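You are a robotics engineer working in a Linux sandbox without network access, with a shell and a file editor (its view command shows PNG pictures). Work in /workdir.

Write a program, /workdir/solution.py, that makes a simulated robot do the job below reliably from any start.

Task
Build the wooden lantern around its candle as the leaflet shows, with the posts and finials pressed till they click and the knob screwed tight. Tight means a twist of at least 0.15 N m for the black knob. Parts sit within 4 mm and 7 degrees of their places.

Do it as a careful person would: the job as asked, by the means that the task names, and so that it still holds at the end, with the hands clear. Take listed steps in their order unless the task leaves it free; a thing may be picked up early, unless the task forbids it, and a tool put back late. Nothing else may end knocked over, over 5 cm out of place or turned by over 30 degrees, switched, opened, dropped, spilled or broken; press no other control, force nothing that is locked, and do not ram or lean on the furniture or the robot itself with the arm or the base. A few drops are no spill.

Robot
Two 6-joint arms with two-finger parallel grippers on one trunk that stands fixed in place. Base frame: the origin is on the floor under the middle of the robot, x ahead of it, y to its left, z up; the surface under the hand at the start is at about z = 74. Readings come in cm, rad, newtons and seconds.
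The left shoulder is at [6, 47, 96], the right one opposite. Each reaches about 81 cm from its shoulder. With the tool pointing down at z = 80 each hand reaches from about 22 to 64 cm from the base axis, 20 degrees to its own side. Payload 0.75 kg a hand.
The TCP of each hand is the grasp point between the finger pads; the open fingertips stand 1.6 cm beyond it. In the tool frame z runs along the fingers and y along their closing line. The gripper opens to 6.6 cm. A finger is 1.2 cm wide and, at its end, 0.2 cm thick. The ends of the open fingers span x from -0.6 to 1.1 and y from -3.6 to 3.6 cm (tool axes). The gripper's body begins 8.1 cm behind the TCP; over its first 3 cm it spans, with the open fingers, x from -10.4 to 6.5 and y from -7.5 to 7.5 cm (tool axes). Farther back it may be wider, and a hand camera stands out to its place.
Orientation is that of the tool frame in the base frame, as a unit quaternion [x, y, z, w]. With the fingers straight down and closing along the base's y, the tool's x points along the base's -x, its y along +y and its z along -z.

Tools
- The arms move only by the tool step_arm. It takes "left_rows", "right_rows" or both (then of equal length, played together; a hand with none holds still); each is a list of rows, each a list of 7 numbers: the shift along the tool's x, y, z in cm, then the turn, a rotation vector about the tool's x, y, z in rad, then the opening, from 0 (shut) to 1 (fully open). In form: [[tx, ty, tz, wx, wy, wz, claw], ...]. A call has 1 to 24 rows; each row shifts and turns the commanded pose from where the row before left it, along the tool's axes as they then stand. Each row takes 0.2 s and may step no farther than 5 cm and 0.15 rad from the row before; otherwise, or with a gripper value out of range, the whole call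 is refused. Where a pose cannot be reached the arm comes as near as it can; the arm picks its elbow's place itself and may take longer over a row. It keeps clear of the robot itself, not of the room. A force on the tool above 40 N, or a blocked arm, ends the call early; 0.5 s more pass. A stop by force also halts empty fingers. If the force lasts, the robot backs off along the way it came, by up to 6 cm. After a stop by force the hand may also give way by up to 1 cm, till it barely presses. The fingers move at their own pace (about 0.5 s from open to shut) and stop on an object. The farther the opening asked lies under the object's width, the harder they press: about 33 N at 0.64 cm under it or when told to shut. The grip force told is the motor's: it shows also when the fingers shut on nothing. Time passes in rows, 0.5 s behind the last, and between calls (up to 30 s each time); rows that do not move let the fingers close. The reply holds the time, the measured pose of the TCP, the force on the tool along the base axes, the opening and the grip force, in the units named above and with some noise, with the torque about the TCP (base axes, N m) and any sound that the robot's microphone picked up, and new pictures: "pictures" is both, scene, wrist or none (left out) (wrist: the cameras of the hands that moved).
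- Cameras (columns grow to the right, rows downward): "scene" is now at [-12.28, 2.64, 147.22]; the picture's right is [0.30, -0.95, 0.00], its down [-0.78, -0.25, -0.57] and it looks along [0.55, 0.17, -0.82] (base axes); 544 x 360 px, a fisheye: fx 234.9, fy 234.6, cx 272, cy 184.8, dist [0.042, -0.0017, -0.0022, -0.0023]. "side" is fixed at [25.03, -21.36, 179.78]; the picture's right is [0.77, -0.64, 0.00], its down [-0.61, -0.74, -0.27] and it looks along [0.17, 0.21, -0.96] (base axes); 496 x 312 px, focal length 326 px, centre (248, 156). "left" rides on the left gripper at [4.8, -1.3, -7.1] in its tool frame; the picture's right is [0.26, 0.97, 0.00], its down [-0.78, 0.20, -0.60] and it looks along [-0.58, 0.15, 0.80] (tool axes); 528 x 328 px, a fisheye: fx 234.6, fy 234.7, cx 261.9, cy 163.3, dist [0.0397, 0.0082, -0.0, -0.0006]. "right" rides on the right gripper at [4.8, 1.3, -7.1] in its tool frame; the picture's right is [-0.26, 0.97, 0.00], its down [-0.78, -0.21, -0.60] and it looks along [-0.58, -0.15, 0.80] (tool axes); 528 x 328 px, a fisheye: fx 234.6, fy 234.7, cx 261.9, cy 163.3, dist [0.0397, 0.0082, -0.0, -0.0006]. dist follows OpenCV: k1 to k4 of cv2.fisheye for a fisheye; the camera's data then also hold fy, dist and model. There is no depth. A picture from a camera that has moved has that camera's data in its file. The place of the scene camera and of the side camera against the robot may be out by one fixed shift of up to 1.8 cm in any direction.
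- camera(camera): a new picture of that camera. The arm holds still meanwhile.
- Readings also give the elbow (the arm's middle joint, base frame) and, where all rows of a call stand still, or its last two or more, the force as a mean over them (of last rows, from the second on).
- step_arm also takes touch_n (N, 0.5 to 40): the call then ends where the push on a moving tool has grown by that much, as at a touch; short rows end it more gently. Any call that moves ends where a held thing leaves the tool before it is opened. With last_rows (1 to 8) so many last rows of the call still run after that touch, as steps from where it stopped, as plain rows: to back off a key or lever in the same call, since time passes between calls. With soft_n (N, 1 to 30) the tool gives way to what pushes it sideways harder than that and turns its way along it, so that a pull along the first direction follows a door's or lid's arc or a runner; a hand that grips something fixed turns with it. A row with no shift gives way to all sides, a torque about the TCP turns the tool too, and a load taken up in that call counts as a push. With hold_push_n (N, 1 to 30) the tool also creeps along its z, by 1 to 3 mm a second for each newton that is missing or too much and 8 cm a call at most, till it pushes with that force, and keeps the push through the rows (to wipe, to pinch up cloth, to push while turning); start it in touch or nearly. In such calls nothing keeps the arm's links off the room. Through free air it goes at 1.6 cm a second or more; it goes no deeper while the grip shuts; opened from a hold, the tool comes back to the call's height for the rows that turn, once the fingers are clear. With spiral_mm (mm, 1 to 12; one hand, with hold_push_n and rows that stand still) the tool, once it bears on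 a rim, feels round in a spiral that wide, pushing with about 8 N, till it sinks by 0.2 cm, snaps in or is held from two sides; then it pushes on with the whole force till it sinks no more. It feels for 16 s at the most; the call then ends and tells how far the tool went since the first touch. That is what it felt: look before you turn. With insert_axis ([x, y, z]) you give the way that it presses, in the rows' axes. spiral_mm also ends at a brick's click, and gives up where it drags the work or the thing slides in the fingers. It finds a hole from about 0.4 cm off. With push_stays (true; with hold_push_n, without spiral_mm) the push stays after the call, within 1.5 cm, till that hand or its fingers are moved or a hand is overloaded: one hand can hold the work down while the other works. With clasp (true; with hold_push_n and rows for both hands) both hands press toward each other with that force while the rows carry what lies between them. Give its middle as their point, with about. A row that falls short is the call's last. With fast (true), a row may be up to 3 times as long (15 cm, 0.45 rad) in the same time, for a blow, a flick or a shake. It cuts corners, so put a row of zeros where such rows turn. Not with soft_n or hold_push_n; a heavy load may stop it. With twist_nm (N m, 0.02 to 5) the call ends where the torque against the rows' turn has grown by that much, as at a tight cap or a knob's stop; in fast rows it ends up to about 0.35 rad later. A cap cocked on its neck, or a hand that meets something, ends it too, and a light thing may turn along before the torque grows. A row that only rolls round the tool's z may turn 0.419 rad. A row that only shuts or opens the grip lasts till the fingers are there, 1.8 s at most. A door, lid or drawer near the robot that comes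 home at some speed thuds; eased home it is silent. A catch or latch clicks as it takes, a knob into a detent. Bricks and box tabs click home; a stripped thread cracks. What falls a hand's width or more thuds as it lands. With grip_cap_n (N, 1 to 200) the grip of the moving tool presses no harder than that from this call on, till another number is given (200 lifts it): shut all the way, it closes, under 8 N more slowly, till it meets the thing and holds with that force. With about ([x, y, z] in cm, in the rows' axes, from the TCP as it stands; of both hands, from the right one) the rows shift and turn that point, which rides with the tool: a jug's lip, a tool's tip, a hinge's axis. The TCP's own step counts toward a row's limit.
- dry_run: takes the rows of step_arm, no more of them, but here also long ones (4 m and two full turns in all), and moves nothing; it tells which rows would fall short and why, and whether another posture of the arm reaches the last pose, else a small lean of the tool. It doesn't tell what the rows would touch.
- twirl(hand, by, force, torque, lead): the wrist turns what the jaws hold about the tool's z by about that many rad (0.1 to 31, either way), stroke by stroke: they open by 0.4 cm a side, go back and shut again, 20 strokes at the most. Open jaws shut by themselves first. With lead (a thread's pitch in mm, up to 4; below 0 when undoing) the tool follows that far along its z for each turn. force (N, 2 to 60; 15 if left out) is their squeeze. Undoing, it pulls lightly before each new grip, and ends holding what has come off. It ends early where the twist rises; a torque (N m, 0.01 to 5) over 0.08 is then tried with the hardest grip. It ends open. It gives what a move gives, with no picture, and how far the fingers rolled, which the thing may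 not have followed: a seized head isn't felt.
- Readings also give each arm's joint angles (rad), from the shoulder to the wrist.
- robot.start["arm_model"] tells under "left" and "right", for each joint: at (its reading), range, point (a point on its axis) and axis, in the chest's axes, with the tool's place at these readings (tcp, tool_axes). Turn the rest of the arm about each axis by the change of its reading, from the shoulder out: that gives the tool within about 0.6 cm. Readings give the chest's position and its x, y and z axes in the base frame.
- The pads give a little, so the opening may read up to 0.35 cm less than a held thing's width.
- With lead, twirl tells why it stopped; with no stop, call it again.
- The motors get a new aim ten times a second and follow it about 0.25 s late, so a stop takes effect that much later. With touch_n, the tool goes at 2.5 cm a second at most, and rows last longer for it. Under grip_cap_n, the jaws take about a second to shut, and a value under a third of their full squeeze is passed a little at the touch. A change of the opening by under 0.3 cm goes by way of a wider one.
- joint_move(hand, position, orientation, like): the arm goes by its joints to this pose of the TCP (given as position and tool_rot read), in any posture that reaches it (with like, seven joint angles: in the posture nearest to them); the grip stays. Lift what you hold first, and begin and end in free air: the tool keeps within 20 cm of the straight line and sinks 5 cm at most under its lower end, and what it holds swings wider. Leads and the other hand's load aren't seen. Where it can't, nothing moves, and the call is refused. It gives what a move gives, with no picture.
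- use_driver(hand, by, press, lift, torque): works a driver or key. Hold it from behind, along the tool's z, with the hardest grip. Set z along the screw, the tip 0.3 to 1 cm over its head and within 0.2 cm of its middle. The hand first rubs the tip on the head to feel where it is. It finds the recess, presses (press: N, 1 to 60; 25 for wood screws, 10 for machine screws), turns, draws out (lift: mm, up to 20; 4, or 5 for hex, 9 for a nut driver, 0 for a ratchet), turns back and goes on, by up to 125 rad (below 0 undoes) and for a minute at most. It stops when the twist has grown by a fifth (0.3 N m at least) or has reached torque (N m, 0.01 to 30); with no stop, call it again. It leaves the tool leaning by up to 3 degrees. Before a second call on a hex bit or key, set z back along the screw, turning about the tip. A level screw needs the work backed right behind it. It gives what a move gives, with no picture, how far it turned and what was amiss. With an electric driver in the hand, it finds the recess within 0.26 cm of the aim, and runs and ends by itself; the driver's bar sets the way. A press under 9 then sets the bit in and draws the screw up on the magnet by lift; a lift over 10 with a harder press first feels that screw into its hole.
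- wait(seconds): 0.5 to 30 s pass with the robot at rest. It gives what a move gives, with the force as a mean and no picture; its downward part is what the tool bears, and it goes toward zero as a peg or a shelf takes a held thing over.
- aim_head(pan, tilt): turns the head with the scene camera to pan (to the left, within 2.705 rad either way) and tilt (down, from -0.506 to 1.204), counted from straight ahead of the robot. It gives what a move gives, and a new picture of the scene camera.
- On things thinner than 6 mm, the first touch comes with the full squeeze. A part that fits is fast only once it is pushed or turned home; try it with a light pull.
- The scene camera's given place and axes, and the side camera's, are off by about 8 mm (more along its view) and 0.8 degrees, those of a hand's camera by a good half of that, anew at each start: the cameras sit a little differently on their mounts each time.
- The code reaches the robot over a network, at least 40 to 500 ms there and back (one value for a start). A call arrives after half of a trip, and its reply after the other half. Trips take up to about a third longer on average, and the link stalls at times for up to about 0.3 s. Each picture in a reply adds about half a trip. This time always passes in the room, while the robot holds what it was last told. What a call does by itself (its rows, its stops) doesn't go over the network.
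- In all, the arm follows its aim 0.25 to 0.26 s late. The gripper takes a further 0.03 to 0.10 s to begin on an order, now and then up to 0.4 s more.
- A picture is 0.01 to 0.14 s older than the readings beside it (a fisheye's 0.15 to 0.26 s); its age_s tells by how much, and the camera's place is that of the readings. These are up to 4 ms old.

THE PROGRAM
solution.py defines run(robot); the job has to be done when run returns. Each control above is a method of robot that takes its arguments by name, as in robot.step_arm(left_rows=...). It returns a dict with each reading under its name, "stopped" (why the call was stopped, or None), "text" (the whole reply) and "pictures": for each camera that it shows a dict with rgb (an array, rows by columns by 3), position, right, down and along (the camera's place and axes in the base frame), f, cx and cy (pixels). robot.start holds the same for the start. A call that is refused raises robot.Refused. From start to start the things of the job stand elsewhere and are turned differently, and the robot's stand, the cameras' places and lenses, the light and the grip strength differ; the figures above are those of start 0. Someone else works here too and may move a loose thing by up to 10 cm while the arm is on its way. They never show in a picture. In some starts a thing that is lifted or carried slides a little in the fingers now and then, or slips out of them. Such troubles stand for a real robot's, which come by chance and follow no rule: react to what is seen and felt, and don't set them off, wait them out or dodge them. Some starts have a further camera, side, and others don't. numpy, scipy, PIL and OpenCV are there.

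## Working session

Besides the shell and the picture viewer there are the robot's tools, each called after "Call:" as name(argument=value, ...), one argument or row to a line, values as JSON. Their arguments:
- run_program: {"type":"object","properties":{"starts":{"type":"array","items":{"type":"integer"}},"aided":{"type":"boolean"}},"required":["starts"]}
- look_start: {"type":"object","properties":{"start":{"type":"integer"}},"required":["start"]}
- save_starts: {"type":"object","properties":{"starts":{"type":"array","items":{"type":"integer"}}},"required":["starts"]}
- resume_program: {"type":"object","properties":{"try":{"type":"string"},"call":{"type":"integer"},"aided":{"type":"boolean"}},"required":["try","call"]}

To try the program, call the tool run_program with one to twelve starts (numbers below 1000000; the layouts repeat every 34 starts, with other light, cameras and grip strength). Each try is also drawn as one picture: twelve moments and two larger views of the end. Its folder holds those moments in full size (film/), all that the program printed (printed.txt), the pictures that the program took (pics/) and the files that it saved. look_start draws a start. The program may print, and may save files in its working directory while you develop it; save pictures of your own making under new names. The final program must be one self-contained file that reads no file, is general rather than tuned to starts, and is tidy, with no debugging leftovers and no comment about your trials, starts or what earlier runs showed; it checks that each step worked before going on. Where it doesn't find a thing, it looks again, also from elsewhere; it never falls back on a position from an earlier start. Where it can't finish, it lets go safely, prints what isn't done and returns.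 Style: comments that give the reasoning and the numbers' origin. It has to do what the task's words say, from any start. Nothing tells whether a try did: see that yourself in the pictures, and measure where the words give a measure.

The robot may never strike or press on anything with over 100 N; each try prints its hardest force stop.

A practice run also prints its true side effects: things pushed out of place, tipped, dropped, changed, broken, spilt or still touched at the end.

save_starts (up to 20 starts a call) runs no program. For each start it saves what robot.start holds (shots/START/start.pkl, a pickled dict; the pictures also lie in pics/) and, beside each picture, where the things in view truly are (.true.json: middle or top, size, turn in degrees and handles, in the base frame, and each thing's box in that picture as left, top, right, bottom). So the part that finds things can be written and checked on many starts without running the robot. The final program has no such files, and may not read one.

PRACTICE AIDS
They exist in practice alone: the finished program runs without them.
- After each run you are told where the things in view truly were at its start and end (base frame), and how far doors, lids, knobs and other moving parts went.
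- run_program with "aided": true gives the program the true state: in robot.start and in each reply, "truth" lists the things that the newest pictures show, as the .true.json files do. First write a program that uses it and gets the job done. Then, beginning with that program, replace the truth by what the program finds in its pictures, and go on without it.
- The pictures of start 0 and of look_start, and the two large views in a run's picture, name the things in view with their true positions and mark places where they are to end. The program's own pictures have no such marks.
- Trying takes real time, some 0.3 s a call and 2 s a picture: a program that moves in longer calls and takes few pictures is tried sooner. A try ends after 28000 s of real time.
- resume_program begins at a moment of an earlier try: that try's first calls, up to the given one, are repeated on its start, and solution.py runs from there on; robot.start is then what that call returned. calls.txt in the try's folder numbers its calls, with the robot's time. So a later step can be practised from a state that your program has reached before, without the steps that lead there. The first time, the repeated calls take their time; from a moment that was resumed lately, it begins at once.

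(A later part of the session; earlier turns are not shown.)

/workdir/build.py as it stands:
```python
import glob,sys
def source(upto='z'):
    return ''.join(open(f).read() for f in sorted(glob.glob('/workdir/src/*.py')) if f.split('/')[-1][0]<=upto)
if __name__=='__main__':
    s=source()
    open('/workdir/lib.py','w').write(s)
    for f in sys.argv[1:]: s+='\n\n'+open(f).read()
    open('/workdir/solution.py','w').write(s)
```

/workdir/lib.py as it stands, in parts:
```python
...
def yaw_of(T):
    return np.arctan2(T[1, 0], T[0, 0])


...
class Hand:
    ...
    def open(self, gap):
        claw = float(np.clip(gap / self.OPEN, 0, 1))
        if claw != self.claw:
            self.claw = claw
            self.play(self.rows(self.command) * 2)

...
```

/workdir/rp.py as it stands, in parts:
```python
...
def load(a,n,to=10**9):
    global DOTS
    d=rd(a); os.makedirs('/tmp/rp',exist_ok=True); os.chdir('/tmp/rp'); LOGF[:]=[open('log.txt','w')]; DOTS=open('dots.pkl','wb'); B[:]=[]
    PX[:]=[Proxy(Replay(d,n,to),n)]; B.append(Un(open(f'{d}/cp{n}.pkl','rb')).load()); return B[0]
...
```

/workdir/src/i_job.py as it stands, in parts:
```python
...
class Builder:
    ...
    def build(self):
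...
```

```bash
cd /workdir; cat src/c_vision.py
```

```text
# ---------------------------------------------------------------- pictures

class Picture:
    """One picture with its lens, its pose T, and how much each pixel has of each of the kit's colours."""

    def __init__(self, data, camera):
        self.camera, self.T, self.q = camera, camera.pose(), camera.parent and camera.parent.q
        self.focus = np.array([data['f'], data.get('fy', data['f'])])
        self.centre = np.array([data['cx'], data['cy']]) - 0.5   # counted from the first pixel's middle
        self.fisheye = np.array(data['dist']) if data.get('model') == 'fisheye' else None
        rgb = cv2.GaussianBlur(data['rgb'].astype(np.float32), (0, 0), 0.6)
        rows, columns = rgb.shape[:2]
        self.inside = np.zeros((rows, columns), np.uint8)
        cv2.circle(self.inside, (columns // 2, rows // 2), round(1.19 * data['f']), 1, -1)   # the lens's circle
        self.inside[:3] = self.inside[-3:] = self.inside[:, :3] = self.inside[:, -3:] = 0
        self.free = self.inside.copy()
        # Colour steps count half as much again as brightness steps: shadows make none.
        tones = cv2.transform(rgb, np.array([[1 / 3, 1 / 3, 1 / 3], [1.5, -1.5, 0], [0, 1.5, -1.5]]))
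        self.tones = (tones * 64).astype(np.int16)   # whole numbers save memory
        self.paint = self._colours(cv2.GaussianBlur(rgb, (0, 0), 0.5))

    def _colours(self, rgb):
        """Colours are judged against the grey table, which takes out exposure and colour cast."""
        grid = np.mgrid[34:76:1.5, -60:60:1.5, TABLE:TABLE + 1].reshape(3, -1).T
        spots = self.pixels(grid)
        seen = self.sample(rgb, spots)[self.has(self.inside, spots)] + 1
        seen = seen[seen[:, 1] > 85]
        if self.camera.greys:
            known = np.median(np.diff(np.log(self.camera.greys)), 0)
            grey = seen[(abs(np.diff(np.log(seen)) - known) < [0.04, 0.06]).all(1)]
        else:   # trays, wood and floor are all more yellow than the table
            yellow = np.log(seen[:, 1] / seen[:, 2])
            grey = seen[abs(yellow - np.quantile(yellow, 0.2)) < 0.04]
        if len(grey) > 60 or not self.camera.greys:
            self.camera.greys.append(np.median(grey, 0))
        # The cast belongs to the camera, the brightness also to the view.
        greys = np.array(self.camera.greys)
        table = np.median(greys / greys[:, 1:2], 0) * np.sqrt(greys[-1, 1] * np.median(greys[:, 1]))
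        level = np.log((rgb + 12) / (table + 12).astype(np.float32))
        red, yellow, light = level[..., 0] - level[..., 1], level[..., 1] - level[..., 2], level[..., 1]
        paint = [None] * 6
        paint[GREEN] = ramp(-red, 0.025, 0.06) * ramp(yellow, 0.03, 0.09)
        paint[BROWN] = ramp(red, 0.07, 0.14)
        paint[CREAM] = ramp(yellow, 0.04, 0.13) * ramp(red, -0.045, -0.015) * ramp(-red, -0.2, -0.12) * ramp(light, -0.7, -0.4)
        plain = ramp(-yellow, -0.1, -0.04) * ramp(-red, -0.1, -0.05)
        paint[GREY] = plain * ramp(light, -1.1, -0.7)
        paint[WHITE] = plain * np.clip(ramp(light, 0.02, 0.2) + ramp(-yellow, 0.02, 0.08), 0, 1) * ramp(light, -0.2, 0)
        paint[BLACK] = ramp(-light, 0.55, 0.95) * ramp(-red, -0.2, -0.1)
        return [(layer * 255).astype(np.uint8) for layer in paint]

    def pixels(self, points):
        seen = (points - self.T[:3, 3]) @ self.T[:3, :3]
        if self.fisheye is None:
            scale = 1 / np.maximum(seen[..., 2], 1e-3)
        else:
            aside = np.hypot(seen[..., 0], seen[..., 1]) + 1e-9
            angle = np.minimum(np.arctan2(aside, seen[..., 2]), 1.6)
            k, square = self.fisheye, angle * angle
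            scale = angle * (1 + square * (k[0] + square * (k[1] + square * (k[2] + square * k[3])))) / aside
        return self.centre + self.focus * seen[..., :2] * scale[..., None]

    @staticmethod
    def sample(image, spots):
        flat = spots.reshape(-1, 2).astype(np.float32)
        padded = np.concatenate([flat, np.zeros((-len(flat) % 256, 2), np.float32)]).reshape(-1, 256, 2)
        values = cv2.remap(image, padded, None, cv2.INTER_LINEAR, borderMode=cv2.BORDER_REPLICATE)
        return values.reshape(-1, *image.shape[2:])[:len(flat)].reshape(*spots.shape[:-1], *image.shape[2:])

    @staticmethod
    def has(mask, spots):
        index = np.clip(spots + 0.5, 0, [mask.shape[1] - 1, mask.shape[0] - 1]).astype(int)
        return mask[index[..., 1], index[..., 0]] > 0

    def blot(self, mask, corners, border=0):
        """Clears from the mask what the convex body with these corners covers."""
        corners = np.asarray(corners)
        share = np.linspace(0, 1, 6)[:, None, None, None]   # a fisheye bends the edges
        spots = self.pixels((corners * share + corners[:, None] * (1 - share)).reshape(-1, 3))
        hull = cv2.convexHull(np.clip(spots, -2000, 2000).round().astype(np.int32))
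        cv2.fillConvexPoly(mask, hull, 0)
        if border:
            cv2.polylines(mask, [hull], True, 0, 2 * border)


class Sight:
    """The edges of one thing in one picture: where they should be, and where they are found."""

    def __init__(self, picture, thing, T, others):
        self.picture, self.thing = picture, thing
        eye = picture.T[:3, 3]
        own_eye = carry(inverse(T), eye)
        edges = thing.shape.outline(own_eye)
        points = carry(T, edges[:, :3])
        keep = picture.has(picture.inside if thing.kind == 'fingers' else picture.free, picture.pixels(points))
        keep &= norm(cross(edges[:, 3:6], unit(own_eye - edges[:, :3]))) > 0.15   # not seen end on
        middle = carry(T, thing.shape.middle) - eye
        for shape, place in [(thing.shape, T)] + others if keep.any() else ():
            way = carry(place, shape.middle) - eye
            span = shape.radius / norm(way) + thing.shape.radius / norm(middle)
            if keep.any() and (span > 0.7 or norm(unit(way) - unit(middle)) < 1.1 * span):
                back = inverse(place)
                keep[keep] = ~shape.hides(carry(back, points[keep]), carry(back, eye))
        self.edges = edges[keep]
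        view = own_eye - self.edges[:, :3]
        self.rim = ((view * self.edges[:, 6:9]).sum(1) > 0) != ((view * self.edges[:, 9:12]).sum(1) > 0)
        self.count, self.reach, self.share, self.worth = len(self.edges), None, 0.0, np.zeros(0)

    def project(self, T):
        """Works out each point's pixel, and how that moves across the edge as the thing does."""
        points = carry(T, self.edges[:, :3])
        self.spots = self.picture.pixels(points)
        slope = (self.picture.pixels(points[:, None] + 1e-3 * np.eye(3)) - self.spots[:, None]) / 1e-3
        along = np.einsum('ni,nij->nj', self.edges[:, 3:6] @ T[:3, :3].T, slope)
        out = np.einsum('ni,nij->nj', (self.edges[:, 6:9] + self.edges[:, 9:12]) @ T[:3, :3].T, slope)
        across = unit(along[:, ::-1] * [1, -1])
        self.across = across * np.where((across * out).sum(1) < 0, -1, 1)[:, None]
        # Points nearer than 4 px to each other read the same pixels and so count for less.
        self.worth = np.minimum(norm(along) * self.edges[:, 13] / 4, 1)
        push = np.einsum('nij,nj->ni', slope, self.across)
        self.lever = np.c_[push, cross(points - carry(T, self.thing.shape.middle), push)]

    def doubt(self, covariance):
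        """How far, in pixels, the edges may lie from where they are expected."""
        return 2.5 * np.sqrt(np.quantile(((self.lever @ covariance) * self.lever).sum(1), 0.8))

    def search(self, reach):
        """Looks across each edge for the sharpest step that has the thing's colour on its inner side."""
        self.reach = reach
        stride = max(0.5, reach / 16)
        steps = np.arange(-round(reach / stride) - 5, round(reach / stride) + 6) * stride
        line = self.spots[:, None] + steps[:, None] * self.across[:, None]
        aside = 1.3 * self.across[:, None, ::-1] * [1, -1]
        tones = self.picture.sample(self.picture.tones, np.array([line - aside, line, line + aside])).mean(0) / 64
        sharp = norm(tones[:, 3:] - tones[:, :-3]) / np.sqrt(tones[:, 3:, 0] + tones[:, :-3, 0] + 16)
        paint = np.zeros(line.shape[:2])
        for colour in np.unique(self.edges[:, 12]):
            rows = self.edges[:, 12] == colour
            paint[rows] = self.picture.sample(self.picture.paint[int(colour)], line[rows]) / 255
        inner, outer = np.maximum(paint[:, :-9], paint[:, 2:-7]), paint[:, 9:]
        before, middle, after = sharp[:, 2:-4], sharp[:, 3:-3], sharp[:, 4:-2]
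        where = (steps[:-9] + steps[9:]) / 2
        contrast = np.maximum(inner - outer, 0)
        if reach > 9:   # from afar only the border of the colour can be told from other edges
            fits = contrast * self.rim[:, None]
        else:
            fits = np.where(self.rim[:, None], (inner + contrast) / 2, np.maximum(inner, outer) / 2)
        peak = (middle >= before) & (middle > after) & (middle > 0.3) & (fits > 0.12)
        score = peak * np.sqrt(middle) * fits * np.exp(-0.5 * (where / (0.6 * reach)) ** 2)
        best = np.arange(self.count), score.argmax(1)
        bend = np.minimum(before[best] - 2 * middle[best] + after[best], -1e-6)
        offset = where[best[1]] + stride * np.clip((before[best] - after[best]) / bend / 2, -1, 1)
        self.found = self.spots + offset[:, None] * self.across
        self.hit = score[best] > 0
        if self.thing.kind != 'fingers':
            self.hit &= self.picture.has(self.picture.free, self.found)

    def evidence(self):
        """The normal equations for the step of the thing against the camera."""
        miss = ((self.found - self.spots) * self.across).sum(1)
        self.share = (self.worth * self.hit * (abs(miss) < 1.1)).sum() / self.worth.sum()
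        noise = max(0.5, self.reach / 5)
        weight = self.worth * self.hit / (1 + (miss / (2 * noise)) ** 2) ** 2 / noise ** 2
        # Blur and glare swell or shrink an outline by about 0.3 px; a seventh unknown takes that up.
        lever = np.c_[self.lever, self.rim]
        H, g = lever.T @ (lever * weight[:, None]), lever.T @ (weight * miss)
        swell = H[:6, 6] / (H[6, 6] + 1 / 0.3 ** 2)
        H, g = H[:6, :6] - np.outer(swell, H[6, :6]), g[:6] - swell * g[6]
        # However many points agree, no picture fixes a thing better than to a third of a pixel.
        distance = norm(self.thing.middle() - self.picture.T[:3, 3])
        limit = max(0.015, 0.6 * noise * distance / self.picture.focus[0])
        damping = np.eye(6) + H * np.repeat([limit, limit / self.thing.shape.radius], 3) ** 2
        return np.linalg.solve(damping, H), np.linalg.solve(damping, g)


def agreement(sights):
    """The share of all the edges sought that were found in their places."""
    return sum(s.share * s.worth.sum() for s in sights) / (sum(s.worth.sum() for s in sights) + 1e-9)


# ---------------------------------------------------------------- the estimate of where everything is

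class Frame:
    """A pose under a parent frame, with six unknowns in the estimate that nudge it."""

    def __init__(self, world, T, doubt, parent=None):
        self.world, self.unknowns = world, world.allot(6)
        self.put(T, doubt, parent)

    def put(self, T, doubt, parent=None):
        self.nominal, self.parent = T, parent
        self.world.forget(self.unknowns, doubt)

    def loosen(self, doubt, about=None):
        """Adds doubt; that of the turn may be about another point of the parent frame."""
        lever = np.eye(6)
        if about is not None:
            lever[:3, 3:] = skew(about - self.local()[:3, 3])
        self.world.P[self.unknowns, self.unknowns] += lever @ np.diag(np.square(doubt)) @ lever.T

    def local(self):
        return nudged(self.nominal, self.world.x[self.unknowns])

    def pose(self):
        return self.local() if self.parent is None else self.parent.pose() @ self.local()

    def lever(self, point):
        """How the unknowns shift and turn a point that rides on this frame."""
        if self.parent is None:
            lever, axes = np.zeros((6, len(self.world.x))), np.eye(3)
        else:
            lever, axes = self.parent.lever(point), self.parent.pose()[:3, :3]
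        lever[:3, self.unknowns] = np.hstack([axes, skew(self.pose()[:3, 3] - point) @ axes])
        lever[3:, self.unknowns] = np.hstack([np.zeros((3, 3)), axes])
        return lever

    def under(self, frame):
        return self.parent is not None and (self.parent is frame or self.parent.under(frame))


class Camera(Frame):
    def __init__(self, world, T, doubt, parent=None):
        super().__init__(world, T, doubt, parent)
        self.greys = []   # the table's colour in each of its pictures


class Thing(Frame):
    def __init__(self, world, kind, T, doubt, parent=None):
        super().__init__(world, T, doubt, parent)
        self.kind, self.shape = kind, SHAPES.get(kind)

    def middle(self):
        return carry(self.pose(), self.shape.middle)


class Wrist:
    """Where a hand truly is, given its motors' readings q.

    The task says that a hand lies some millimetres and up to 6 degrees off its readings. That is
    modelled as a zero error of each joint, a sag of the three loaded joints, a shift and tip of
    the arm's foot, and a small remainder that wanders as the arm moves.
    """
    DOUBT = np.array([0.02, 0.012, 0.012, 0.04, 0.04, 0.04] + [0.012] * 3 + [0.5, 0.5, 0.7, 0.005, 0.005])
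    WANDER = np.array([0.07] * 3 + [0.0025] * 3)
    parent = None

    def __init__(self, world, side, q):
        self.world, self.side, self.q = world, side, q
        self.errors, self.rest = world.allot(14), world.allot(6)
        world.forget(self.errors, self.DOUBT)
        world.forget(self.rest, self.WANDER)
        self.known = None, None

    def read(self, q):
        moved = step_to(linkage(self.side, q)[0], linkage(self.side, self.q)[0])
        kept = 0.9 * np.exp(-norm(moved[:3]) / 15 - norm(moved[3:]))
        self.q = q
        x, P = self.world.x, self.world.P
        x[self.rest] *= kept
        P[self.rest] *= kept
        P[:, self.rest] *= kept
        P[self.rest, self.rest] += (1 - kept ** 2) * np.diag(self.WANDER ** 2)

    def _model(self, q):
        errors = self.world.x[self.errors]
        load = np.diag(loads(self.side, q))[:, [1, 2, 4]]
        T, points, axes = linkage(self.side, q + errors[:6] + load @ errors[6:9])
        foot = pose(SHOULDER[self.side] + errors[9:12], turn([*errors[12:], 0])) @ pose(-SHOULDER[self.side])
        return nudged(foot @ T, self.world.x[self.rest]), points, axes, load

    def _now(self):
        key = self.q.tobytes() + self.world.x[self.errors.start:self.rest.stop].tobytes()
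        if key != self.known[0]:
            self.known = key, self._model(self.q)
        return self.known[1]

    def pose(self, q=None):
        return (self._now() if q is None else self._model(q))[0]

    def lever(self, point):
        T, points, axes, load = self._now()
        joints = np.vstack([cross(axes, point - points).T, axes.T])

        def rigid(origin):
            return np.block([[np.eye(3), skew(origin - point)], [np.zeros((3, 3)), np.eye(3)]])

        lever = np.zeros((6, len(self.world.x)))
        lever[:, self.errors] = np.hstack([joints, joints @ load, rigid(SHOULDER[self.side])[:, :5]])
        lever[:, self.rest] = rigid(T[:3, 3])
        return lever

    def under(self, frame):
        return False


class World:
    """A Kalman filter over the errors of arms and cameras and the poses of all things."""
    # The farthest, in pixels, that a thing's edges are sought: large plain things can be followed
    # from far off, small ones would be mistaken for their neighbours.
    REACH = {'tray': 48, 'base': 40, 'fingers': 40, 'roof': 12, 'post': 7, 'panel': 7, 'rack': 7, 'sticks': 7}

    def __init__(self):
        self.x, self.P, self.things = np.zeros(0), np.zeros((0, 0)), []

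    def allot(self, count):
        self.x, self.P = np.pad(self.x, (0, count)), np.pad(self.P, (0, count))
        return slice(len(self.x) - count, len(self.x))

    def forget(self, unknowns, doubt):
        self.x[unknowns] = self.P[unknowns] = self.P[:, unknowns] = 0
        self.P[unknowns, unknowns] = np.diag(np.square(doubt))

    def add(self, kind, T, doubt, parent=None):
        self.things.append(Thing(self, kind, T, doubt, parent))
        return self.things[-1]

    def of(self, *kinds):
        return [thing for thing in self.things if thing.kind in kinds]

    def sight(self, picture, thing):
        others = [(other.shape, other.pose()) for other in self.things if other is not thing]
        return Sight(picture, thing, thing.pose(), [] if thing.kind == 'fingers' else others)

    def study(self, picture, things, tries=2):
        """Improves the estimate from one picture; returns each thing's Sight.

        A fit that finds few edges may have caught the wrong ones. It is then repeated with more
        doubt about the camera's pose, and from other likely turns of it; the best fit counts.
        """
        start, P, camera = self.x.copy(), self.P, picture.camera
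        slack = camera.parent.rest if camera.parent else camera.unknowns
        wider = P.copy()
        wider[slack, slack] += np.diag((4 * Wrist.WANDER) ** 2)
        lever = camera.lever(picture.T[:3, 3])[3:]
        kicks = 1.3 * np.linalg.solve(np.linalg.cholesky(lever @ wider @ lever.T), lever @ wider)
        fits = []
        for k, kick in enumerate([0, 0, *kicks, *-kicks][:tries]):
            self.x, self.P = start + kick, wider if k else P
            fitted, sights = self._fit(picture, things, start)
            fits.append((agreement(sights.values()) - 0.08 * (k > 0), -k, self.x, fitted, sights))
            if fits[-1][0] > 0.68:
                break
        share, _, x, fitted, sights = max(fits)
        self.x, self.P = (start, P) if tries > 2 and share < 0.35 else (x, fitted)
        picture.T = camera.pose()
        return sights

    def anchor(self, picture, things):
        """Fits the pose of a hand's earlier picture to what has been learnt since. That teaches nothing else."""
        wrist = picture.camera.parent
        kept = self.x, self.P, wrist.q
        self.x, self.P, wrist.q = self.x.copy(), np.zeros_like(self.P), picture.q
        self.forget(wrist.rest, 2 * Wrist.WANDER)
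        self.study(picture, things)
        self.x, self.P, wrist.q = kept

    def trace(self, picture, thing, slips):
        """Follows a thing that may have slipped by a mix of three steps; returns the best fit's share and unknowns."""
        start, P = self.x, self.P
        family = [other for other in self.things if other is thing or other.under(thing)]
        self.P = np.zeros_like(P)
        self.P[thing.unknowns, thing.unknowns] = 0.3 * slips.T @ slips + np.diag(spread(0.02, 0.02, 0.003, 0.003) ** 2)
        fits = []
        for mix in sorted(itertools.product((0, -1, 1), repeat=3), key=norm):
            self.x = start.copy()
            self.x[thing.unknowns] += mix @ slips
            sights = self._fit(picture, family, self.x.copy())[1]
            fits.append((agreement(sights.values()) - 0.02 * norm(mix), self.x[thing.unknowns].tolist()))
            if fits[-1][0] > 0.75:
                break
        self.x, self.P = start, P
        return max(fits)

    def _fit(self, picture, things, start):
        """Fits the things' edges, from far to near."""
        camera, P = picture.camera, self.P
        picture.T = camera.pose()
        placed = {thing: (thing.shape, thing.pose()) for thing in self.things}
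        sights, doubted = {}, set()
        for attempt in range(8):
            used, wide = [], False
            for thing in things:
                old = sights.get(thing)
                if old is None or (old.reach or 99) > 6:   # what is hidden changes with larger steps
                    others = [entry for other, entry in placed.items() if thing.kind != 'fingers' and other is not thing]
                    sights[thing] = Sight(picture, thing, thing.pose(), others)
                sight = sights[thing]
                if sight.count < 6 or thing in doubted:
                    sight.reach = 2.5
                    continue
                sight.project(thing.pose())
                lever = thing.lever(thing.middle()) - camera.lever(thing.middle())
                reach, limit = sight.doubt(lever @ P @ lever.T), self.REACH.get(thing.kind, 12)
                if reach > 1.5 * limit and attempt < 3:
                    wide = True
                    continue
                last = old.reach if old is not None and old.reach else None
                sight.search(float(np.clip(reach, 2.5, limit) if last is None else max(2.5, np.clip(reach, last / 2.2, last / 1.4))))
                wide |= sight.reach > 2.5
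                used.append((sight, lever))
            if not used:
                continue
            levers = np.vstack([lever for _, lever in used])
            spread_out = levers @ self.P
            for _ in range(3):
                H, g = zip(*(sight.evidence() for sight, _ in used))
                H = block_diag(*H)
                gain = np.linalg.solve((np.eye(len(H)) + H @ spread_out @ levers.T).T, spread_out).T
                self.x = start + gain @ (np.concatenate(g) + H @ levers @ (self.x - start))
                picture.T = camera.pose()
                for sight, _ in used:
                    sight.project(sight.thing.pose())
            P = self.P - gain @ H @ spread_out
            placed = {thing: (thing.shape, thing.pose()) for thing in self.things}
            # A thing whose edges are mostly missing is not where it was thought; it must not pull at the rest.
            missing = {sight.thing for sight, _ in used if sight.reach <= 2.5 and sight.share < 0.3}
            doubted |= missing
            if not wide and not missing:
                break
        if not used:
            self.x, P = start, self.P
        return (P + P.T) / 2, sights
```

```bash
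cd /workdir; export OMP_NUM_THREADS=1 OPENBLAS_NUM_THREADS=1; python mp.py 6 13 15 17 1 16 9 22
```

```text
(no output)
```

View /workdir/v/a.png

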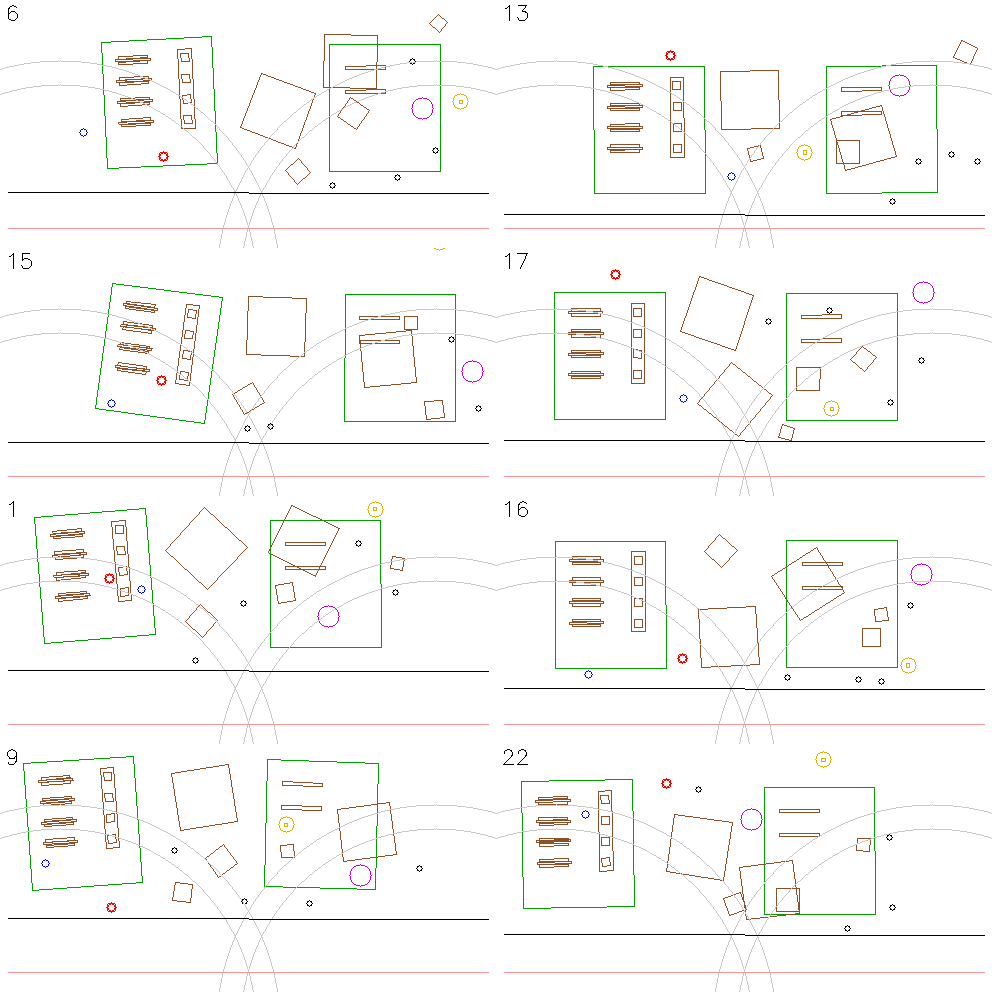

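```bash
cd /workdir; grep -h '=====' runs/015_start36/log.txt runs/018_start36/log.txt; grep -c look runs/018_start36/log.txt; ls -la --time-style=full-iso runs/018_start36 | head -30; sed -n '/===== post/,/===== post/p' runs/018_start36/log.txt | head -40
```

```text
[0 0s] ===== survey cpu 1
[41 108s] ===== base cpu 22
[123 287s] ===== dish cpu 45
[150 344s] ===== candle cpu 53
[183 396s] ===== post cpu 59
[222 458s] ===== post cpu 67
[258 519s] ===== post cpu 74
[316 623s] ===== post cpu 88
[356 689s] ===== panel cpu 98
[389 768s] ===== end cpu 108
[185 393s] ===== post cpu 1
[215 447s] ===== post cpu 9
[244 503s] ===== post cpu 14
[296 591s] ===== post cpu 24
[345 676s] ===== panel cpu 38
[386 758s] ===== panel cpu 46
[494 930s] ===== panel cpu 76
[538 1020s] ===== panel cpu 88
[574 1090s] ===== roof cpu 96
[609 1154s] ===== end cpu 103
194
total 61248
drwxr-xr-x  4 agent agent    4096 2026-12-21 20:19:50.111851142 +0000 .
drwxr-xr-x 60 agent agent    4096 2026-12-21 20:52:08.299917940 +0000 ..
-rw-r--r--  1 agent agent   12216 1970-01-01 00:00:00.000000000 +0000 calls.txt
-rw-r--r--  1 agent agent 5358392 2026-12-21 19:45:11.151779492 +0000 cp185.pkl
-rw-r--r--  1 agent agent 5358956 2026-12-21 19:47:34.903784446 +0000 cp215.pkl
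-rw-r--r--  1 agent agent 5359496 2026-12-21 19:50:03.171789556 +0000 cp244.pkl
-rw-r--r--  1 agent agent 5360666 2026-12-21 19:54:34.079798893 +0000 cp296.pkl
-rw-r--r--  1 agent agent 5361836 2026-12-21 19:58:28.939806987 +0000 cp345.pkl
-rw-r--r--  1 agent agent 5362458 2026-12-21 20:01:33.951813364 +0000 cp386.pkl
-rw-r--r--  1 agent agent 5365158 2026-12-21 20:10:31.387831886 +0000 cp494.pkl
-rw-r--r--  1 agent agent 5365878 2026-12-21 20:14:47.847840725 +0000 cp538.pkl
-rw-r--r--  1 agent agent 5366417 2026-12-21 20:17:47.183846905 +0000 cp574.pkl
-rw-r--r--  1 agent agent 5367092 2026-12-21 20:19:05.319849598 +0000 cp609.pkl
-rw-r--r--  1 agent agent 5709326 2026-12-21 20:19:05.311849598 +0000 dots.pkl
drwxr-xr-x  2 agent agent    4096 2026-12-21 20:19:50.007851139 +0000 film
-rw-r--r--  1 agent agent 1268470 1970-01-01 00:00:00.000000000 +0000 film.png
-rw-r--r--  1 agent agent 1891663 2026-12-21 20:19:05.103849591 +0000 log.pkl
-rw-r--r--  1 agent agent   20155 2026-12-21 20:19:05.311849598 +0000 log.txt
drwxr-xr-x  2 agent agent   20480 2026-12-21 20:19:05.091913899 +0000 pics
-rw-r--r--  1 agent agent      34 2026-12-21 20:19:05.319849598 +0000 printed.txt
-rw-r--r--  1 agent agent  108135 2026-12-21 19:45:01.752343266 +0000 solution.py
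[185 393s] ===== post cpu 1
[185 393s] plan post left cost 0.2 tilt 0.30 lean 0.00 [47.53 23.19 74.5 ] -> [40.01 -1.17 74.91] q [ 0.24  0.7  -0.94] [ 0.2   1.05 -0.98]
[189 406s] look l 0.89 post 0.94/60 off [  0.15   0.01 -10.95]
[192 411s] look l 0.89 post 0.95/64 off [ 0.02  0.06 -8.32]
[194 415s] look l 0.94 post 0.98/62 off [ 0.03 -0.02  0.16]
[196 417s] look l 0.95 post 0.97/37 off [-0.12 -0.04 -0.04]
[197 419s] shut 1.89
[199 421s] look l 0.91 post 1.00/25  in -4,-1,-4
[201 428s] look l 0.91 post 1.00/25 miss -15,5,251/7,1,-3 in -3,-4,-1
[202 428s] look r 0.76 post 0.89/19 miss -19,5,258/7,5,-3 in -2,-11,3
[203 433s] hover 0 miss 7,4,142/-6,6,6
[204 433s] look l 0.93 post 1.00/25 miss 6,4,140/-6,6,6 in -2,-11,3
[205 433s] look r 0.77 post 0.90/21 miss 6,4,138/-6,5,5 in -2,-9,2
[206 436s] sink 0.62 up 0.04 miss 1,-2,79/2,-3,-4
[207 438s] sink 0.70 up 0.09 miss 4,0,15/3,-4,-4
[208 439s]    ! step_arm ['heard: snap']
[208 439s] sink 0.26 up 0.28 miss 11,-2,8/2,-6,-6
[209 439s] look l 0.93 post 0.96/25 miss 6,-2,6/1,-1,-5 in 1,-10,6
[210 439s] look r 0.79 post 0.88/25 miss 3,-2,9/1,2,-6 in 2,-14,9
[214 447s] look l 0.90 post 0.92/60 
[215 447s] look r 0.81 post 0.96/25 
[215 447s] ===== post cpu 9
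[244 503s] ===== post cpu 14
[244 503s] plan post left cost 0.0 tilt 0.15 lean 0.00 [57.93 24.08 74.5 ] -> [30.35  1.   74.9 ] q [ 0.03  1.09 -0.6 ] [ 0.09  1.03 -1.05]
[248 520s] look l 0.92 post 0.95/73 off [ -0.08  -0.18 -11.1 ]
[251 524s] look l 0.90 post 0.93/59 off [ 0.09  0.06 -8.25]
[253 528s] look l 0.85 post 0.97/36 off [0.16 0.06 0.16]
[255 530s] look l 0.84 post 0.97/36 off [ 0.07 -0.    0.15]
[257 532s] look l 0.90 post 0.98/61 off [ 0.01 -0.09 -0.03]
[258 534s] shut 1.88
[260 536s] look l 0.84 post 1.00/24  in 3,-2,5
[263 546s] look l 0.91 post 1.00/24 miss -9,2,269/3,-5,-2 in 2,-3,0
[264 546s] look r 0.74 post 0.83/23 miss -8,2,266/3,-5,-1 in 2,-1,1
[265 551s] hover 0 miss 6,21,127/3,-1,2
[266 554s] hover 1 miss 6,-5,138/-5,3,4
[267 554s] look l 0.90 post 1.00/24 miss 4,-3,135/-5,2,5 in 2,-1,0
[268 554s] look r 0.76 post 0.88/26 miss 5,-3,133/-5,3,6 in 2,0,1
[269 557s] sink 0.50 up 0.33 miss 5,-11,109/-7,2,3
[270 557s] look l 0.93 post 0.96/24 miss 3,-7,111/-7,0,4 in 2,0,1
[271 557s] look r 0.75 post 0.81/27 miss 4,-8,110/-7,3,6 in 2,1,3
```

```bash
cd /workdir; export OMP_NUM_THREADS=1 OPENBLAS_NUM_THREADS=1; cat exl.py | head -30; cat > u25.py <<'E'
import build,pickle
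exec(build.source()); np.set_printoptions(precision=0,suppress=True,linewidth=200)
for n in range(34):
    th,fr=pickle.load(open(f'layouts/{n}.pkl','rb')); g=lambda k:[T for a,T,p in th if a==k]
    L,R=g('tray'); f=lambda T:'(%3.0f,%3.0f)'%tuple(T[:2,3])
    print('%2d'%n,'front %.1f %.2f'%fr,'L',f(L),'%3.0f'%np.degrees(yaw_of(L)),'R',f(R),'%3.0f'%np.degrees(yaw_of(R)),'base',f(g('base')[0]),'knob',f(g('knob')[0]),'bead',f(g('bead')[0]),'roof',f(g('roof')[0]),'can',f(g('candle')[0]),'dish',f(g('dish')[0]),len(th))
E
python u25.py
```

```text
from sv import *
for n in map(int,sys.argv[1:]):
    b,P,T=survey(str(n+34)); b.finder.find(LOOSE,P); th=b.world.things[1:]; m=b.base.middle()[:2]-[c for k,c in T if k=='base'][0][:2]
    out=[(t.kind,t.local(),None if t.parent is None else th.index(t.parent)) for t in th]
    for k in (collections.Counter(LOOSE)-collections.Counter(t.kind for t in th)).elements():
        c=[c for kk,c in T if kk==k]; c=np.array([*c[0][:2]+m,74]) if c else {22:np.array([37.,-11,74]),24:np.array([66,-28,74.])}[n]; c[2]=b.finder.floor_at(c); out.append((k,pose(c),None))
    pickle.dump((out,b.finder.front),open(f'/workdir/layouts/{n}.pkl','wb'))
 0 front 21.8 0.00 L ( 46, 25)  -1 R ( 43,-35)  -0 base ( 54, -7) knob ( 36,  4) bead ( 44,  4) roof ( 45,-28) can ( 66,-32) dish ( 63,-39) 27
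 1 front 32.2 0.00 L ( 56, 38)   5 R ( 54,-19)   0 base ( 63, 10) knob ( 55, 35) bead ( 53, 27) roof ( 65,-14) can ( 73,-32) dish ( 46,-20) 27
 2 front 27.5 0.01 L ( 51, 30)   5 R ( 49,-29)  -0 base ( 54, -1) knob ( 37,-11) bead ( 33, 13) roof ( 54,-27) can ( 39,-29) dish ( 36,-37) 27
 3 front 26.0 0.01 L ( 48, 27)  -1 R ( 47,-30)  -1 base ( 54,  2) knob ( 34,  3) bead ( 47, 48) roof ( 37,-43) can ( 66,-31) dish ( 59,-53) 26
 4 front 31.2 0.00 L ( 53, 16)  -1 R ( 52,-39)  -0 base ( 57,-11) knob ( 39,  8) bead ( 39, 29) roof ( 63,-33) can ( 56,-56) dish ( 65,-48) 27
 5 front 23.0 0.01 L ( 43, 31)  -3 R ( 44,-29)  -1 base ( 56,  1) knob ( 29, 30) bead ( 32, 43) roof ( 53,-19) can ( 57,-34) dish ( 49,-35) 27
 6 front 27.8 0.00 L ( 50, 22)   3 R ( 49,-34)   0 base ( 48, -8) knob ( 37, 21) bead ( 43, 41) roof ( 60,-26) can ( 51,-53) dish ( 49,-44) 27
 7 front 27.8 0.00 L ( 52, 22)  -1 R ( 49,-35)   0 base ( 60, -3) knob ( 35,-13) bead ( 35,  2) roof ( 53,-25) can ( 70,-36) dish ( 39,-31) 27
 8 front 22.5 0.01 L ( 44, 35)   4 R ( 44,-25)  -0 base ( 50, 10) knob ( 35,  2) bead ( 43, 33) roof ( 42,-31) can ( 61, -8) dish ( 68,-27) 27
 9 front 32.3 0.00 L ( 56, 41)   4 R ( 56,-18)  -2 base ( 63, 11) knob ( 35, 34) bead ( 46, 51) roof ( 54,-30) can ( 56,-10) dish ( 43,-28) 27
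10 front 27.2 0.00 L ( 50, 27)  -6 R ( 48,-35)  -0 base ( 50, -6) knob ( 41, 15) bead ( 54, 11) roof ( 56,-25) can ( 41,-19) dish ( 35,-55) 27
11 front 22.1 0.01 L ( 45, 28)  -1 R ( 43,-30)  -0 base ( 42, -4) knob ( 57,  3) bead ( 52, 43) roof ( 58,-47) can ( 33,-50) dish ( 40,-29) 27
12 front 27.2 0.00 L ( 51, 37)   0 R ( 49,-24)   0 base ( 52, 11) knob ( 66, 20) bead ( 40, 12) roof ( 61,-24) can ( 49,-31) dish ( 57, -7) 27
13 front 22.2 0.00 L ( 43, 24)   0 R ( 44,-34)   0 base ( 51, -2) knob ( 62, 18) bead ( 32,  3) roof ( 41,-30) can ( 38,-15) dish ( 55,-39) 27
14 front 22.7 0.00 L ( 47, 27)   2 R ( 44,-29)  -0 base ( 55, -1) knob ( 33,  2) bead ( 27, 25) roof ( 55,-25) can ( 39,-29) dish ( 40,-50) 27
15 front 27.2 0.00 L ( 50, 22)  -8 R ( 48,-38)  -0 base ( 56, -7) knob ( 43, 22) bead ( 37, 34) roof ( 48,-35) can ( 78,-48) dish ( 45,-56) 27
16 front 27.8 0.00 L ( 49, 33)   0 R ( 49,-25)   0 base ( 41,  4) knob ( 35, 15) bead ( 31, 39) roof ( 54,-16) can ( 34,-41) dish ( 56,-44) 27
17 front 27.7 0.00 L ( 49, 34)   0 R ( 49,-24)   0 base ( 60,  7) knob ( 69, 32) bead ( 38, 15) roof ( 38,  2) can ( 36,-22) dish ( 65,-45) 27
18 front 22.2 0.00 L ( 42, 30)   5 R ( 46,-33)   5 base ( 55,  2) knob ( 65, 34) bead ( 35, 21) roof ( 40,-50) can ( 54,-40) dish ( 35,-12) 27
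19 front 26.5 0.01 L ( 50, 24)   3 R ( 48,-34)  -0 base ( 54, -3) knob ( 39, 39) bead ( 51, 22) roof ( 50,-29) can ( 73,-30) dish ( 50,-56) 27
20 front 27.6 -0.01 L ( 50, 21)  -7 R ( 50,-42)  -4 base ( 56, -8) knob ( 34, 34) bead ( 41,  1) roof ( 51,-35) can ( 58,-52) dish ( 33,-58) 27
21 front 21.5 0.01 L ( 44, 33)   9 R ( 42,-29)   0 base ( 47,  3) knob ( 29, -2) bead ( 49, 31) roof ( 50,-20) can ( 40,-48) dish ( 44,-37) 27
22 front 28.2 0.00 L ( 51, 42)   1 R ( 49,-19)   0 base ( 50, 11) knob ( 66, 19) bead ( 58, 40) roof ( 39, -6) can ( 72,-20) dish ( 57, -2) 27
23 front 27.8 0.00 L ( 49, 38) -11 R ( 49,-24)  -0 base ( 59,  8) knob ( 46, -1) bead ( 41,  5) roof ( 59, -9) can ( 70,-45) dish ( 51,-31) 27
24 front 26.2 0.00 L ( 47, 34)   0 R ( 47,-24)   0 base ( 58,  4) knob ( 32, 16) bead ( 40, 17) roof ( 64,-28) can ( 70,-43) dish ( 53,-30) 27
25 front 26.8 0.00 L ( 50, 22)  -6 R ( 48,-40)  -0 base ( 58, -3) knob ( 41, 27) bead ( 47, -0) roof ( 54,-30) can ( 59,-44) dish ( 62,-57) 27
26 front 22.8 0.00 L ( 44, 18)   0 R ( 44,-39)   0 base ( 51, -7) knob ( 29, -7) bead ( 34, 35) roof ( 55,-33) can ( 56,-48) dish ( 48,-49) 27
27 front 27.2 0.00 L ( 50, 34)  10 R ( 48,-25)  -0 base ( 47,  7) knob ( 61,  6) bead ( 64, 36) roof ( 54,-16) can ( 45,-45) dish ( 50,-30) 27
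28 front 31.7 0.00 L ( 54, 40)  -6 R ( 53,-20)  -0 base ( 63, 12) knob ( 36,  3) bead ( 41, 46) roof ( 56, -9) can ( 59,-30) dish ( 55,-40) 27
29 front 26.8 0.00 L ( 50, 37)   3 R ( 48,-24)  -0 base ( 51,  6) knob ( 29, 21) bead ( 36, 18) roof ( 57,-13) can ( 76,-22) dish ( 37,-29) 27
30 front 22.2 0.00 L ( 43, 27)   4 R ( 45,-33)   2 base ( 49, -5) knob ( 31, 28) bead ( 30, 14) roof ( 42,-30) can ( 64,-45) dish ( 56,-55) 27
31 front 32.1 0.01 L ( 54, 23)  -1 R ( 53,-35)  -0 base ( 57, -3) knob ( 52,-17) bead ( 66, 42) roof ( 60,-30) can ( 57,-43) dish ( 49,-44) 27
32 front 22.3 0.00 L ( 45, 29)   1 R ( 43,-30)  -0 base ( 49, -1) knob ( 54, 11) bead ( 65, 26) roof ( 47,-23) can ( 47,-52) dish ( 43,-39) 27
33 front 22.5 0.01 L ( 43, 29)  -1 R ( 44,-30)  -0 base ( 53,  4) knob ( 71, 36) bead ( 41, 18) roof ( 45,-22) can ( 62,-31) dish ( 70,-38) 27
```

```bash
cd /workdir; export OMP_NUM_THREADS=1 OPENBLAS_NUM_THREADS=1; (python u24.py 4,panel 31,post > /tmp/a.txt &  python u24.py 26,panel 14,base 2>&1 | tail -12 > /tmp/b.txt; wait); cat /tmp/a.txt /tmp/b.txt; python mp.py 4 26 31 14 2 10 29 30
```

```text
4 FAIL no hand can bring the panel to its place [40. -7.] cpu 17 *kno:r3 *sma:r2 *lar:r2 pos:r6 pos:l4
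panel [48.51 22.17 74.52] -> [ 39.63 -11.99  76.  ]
        -1.1 -0.9 -0.8 -0.6 -0.4 -0.3 -0.1  0.0  0.2  0.3  0.5  0.6  0.8  0.9  1.1  1.2
l take    1.2  0.7  0.5  0.3  0.2  0.1  0.0  0.0  0.0  0.0  0.2  0.3  0.5  0.7  1.3  1.4
l put       -    -    -    -    -    -    -    -    -    -    -    -    -    -    -    -
r take      -    -    -    -    -    -    -    -    -    -    -    -    -    -    -    -
r put       c  2.1  0.6  0.3  0.1  0.0  0.0  0.0  0.0  0.0  0.1  0.3  0.5  1.9    c    c
31 FAIL no hand can bring the post to its place [40. -7.] cpu 8 *kno:r0 *lar:r1
post [49.51 15.89 74.52] -> [ 44.62 -12.35  74.9 ]
        -1.1 -0.9 -0.8 -0.6 -0.4 -0.3 -0.1  0.0  0.2  0.3  0.5  0.6  0.8  0.9  1.1  1.2
l take    1.9  1.5  1.2  0.6  0.1  0.0    c  0.1  0.0  0.0  0.1  0.5  1.1  1.5  1.8    c
l put       -    -    -    -    -    -    -    -    -    -    -    -    -    -    -    -
r take      -    -    -    -    -    -    -    -    -    -    -    -    -    -    -    -
r put     1.4  1.1  0.7  0.4  0.2  0.0  0.0  0.0  0.0  0.0  0.1  0.4  0.7  1.1  1.4  1.7
  File "/workdir/u24.py", line 5, in table
    seats=[s for s in seats_for(kind,base,roof) if not any(s.has(p) for p in b.fitted if p.kind==kind)]; seat=max(seats,key=lambda s:norm(s.pose()[:3,3]-SHOULDER['left']))
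                      ~~~~~~~~~^^^^^^^^^^^^^^^^
  File "/workdir/lib_pl", line 1785, in seats_for
    owner, height, tops = {
                          ~
    ...<2 lines>...
        'bead': (roof, ROOF_TOP + 3 * BLOCK_HEIGHT, [SCREW_TOP]), 'knob': (roof, ROOF_TOP + 3 * BLOCK_HEIGHT + 1.8, [SCREW_TOP]),
        ~~~~~~~~~~~~~~~~~~~~~~~~~~~~~~~~~~~~~~~~~~~~~~~~~~~~~~~~~~~~~~~~~~~~~~~~~~~~~~~~~~~~~~~~~~~~~~~~~~~~~~~~~~~~~~~~~~~~~~~~~
        **{name: (roof, ROOF_TOP + k * BLOCK_HEIGHT, [SCREW_TOP, 4.8]) for k, name in enumerate(BLOCK_WIDTHS)}}[kind]
        ~~~~~~~~~~~~~~~~~~~~~~~~~~~~~~~~~~~~~~~~~~~~~~~~~~~~~~~~~~~~~~~~~~~~~~~~~~~~~~~~~~~~~~~~~~~~~~~~~~~~~~~^^^^^^
KeyError: 'base'
```

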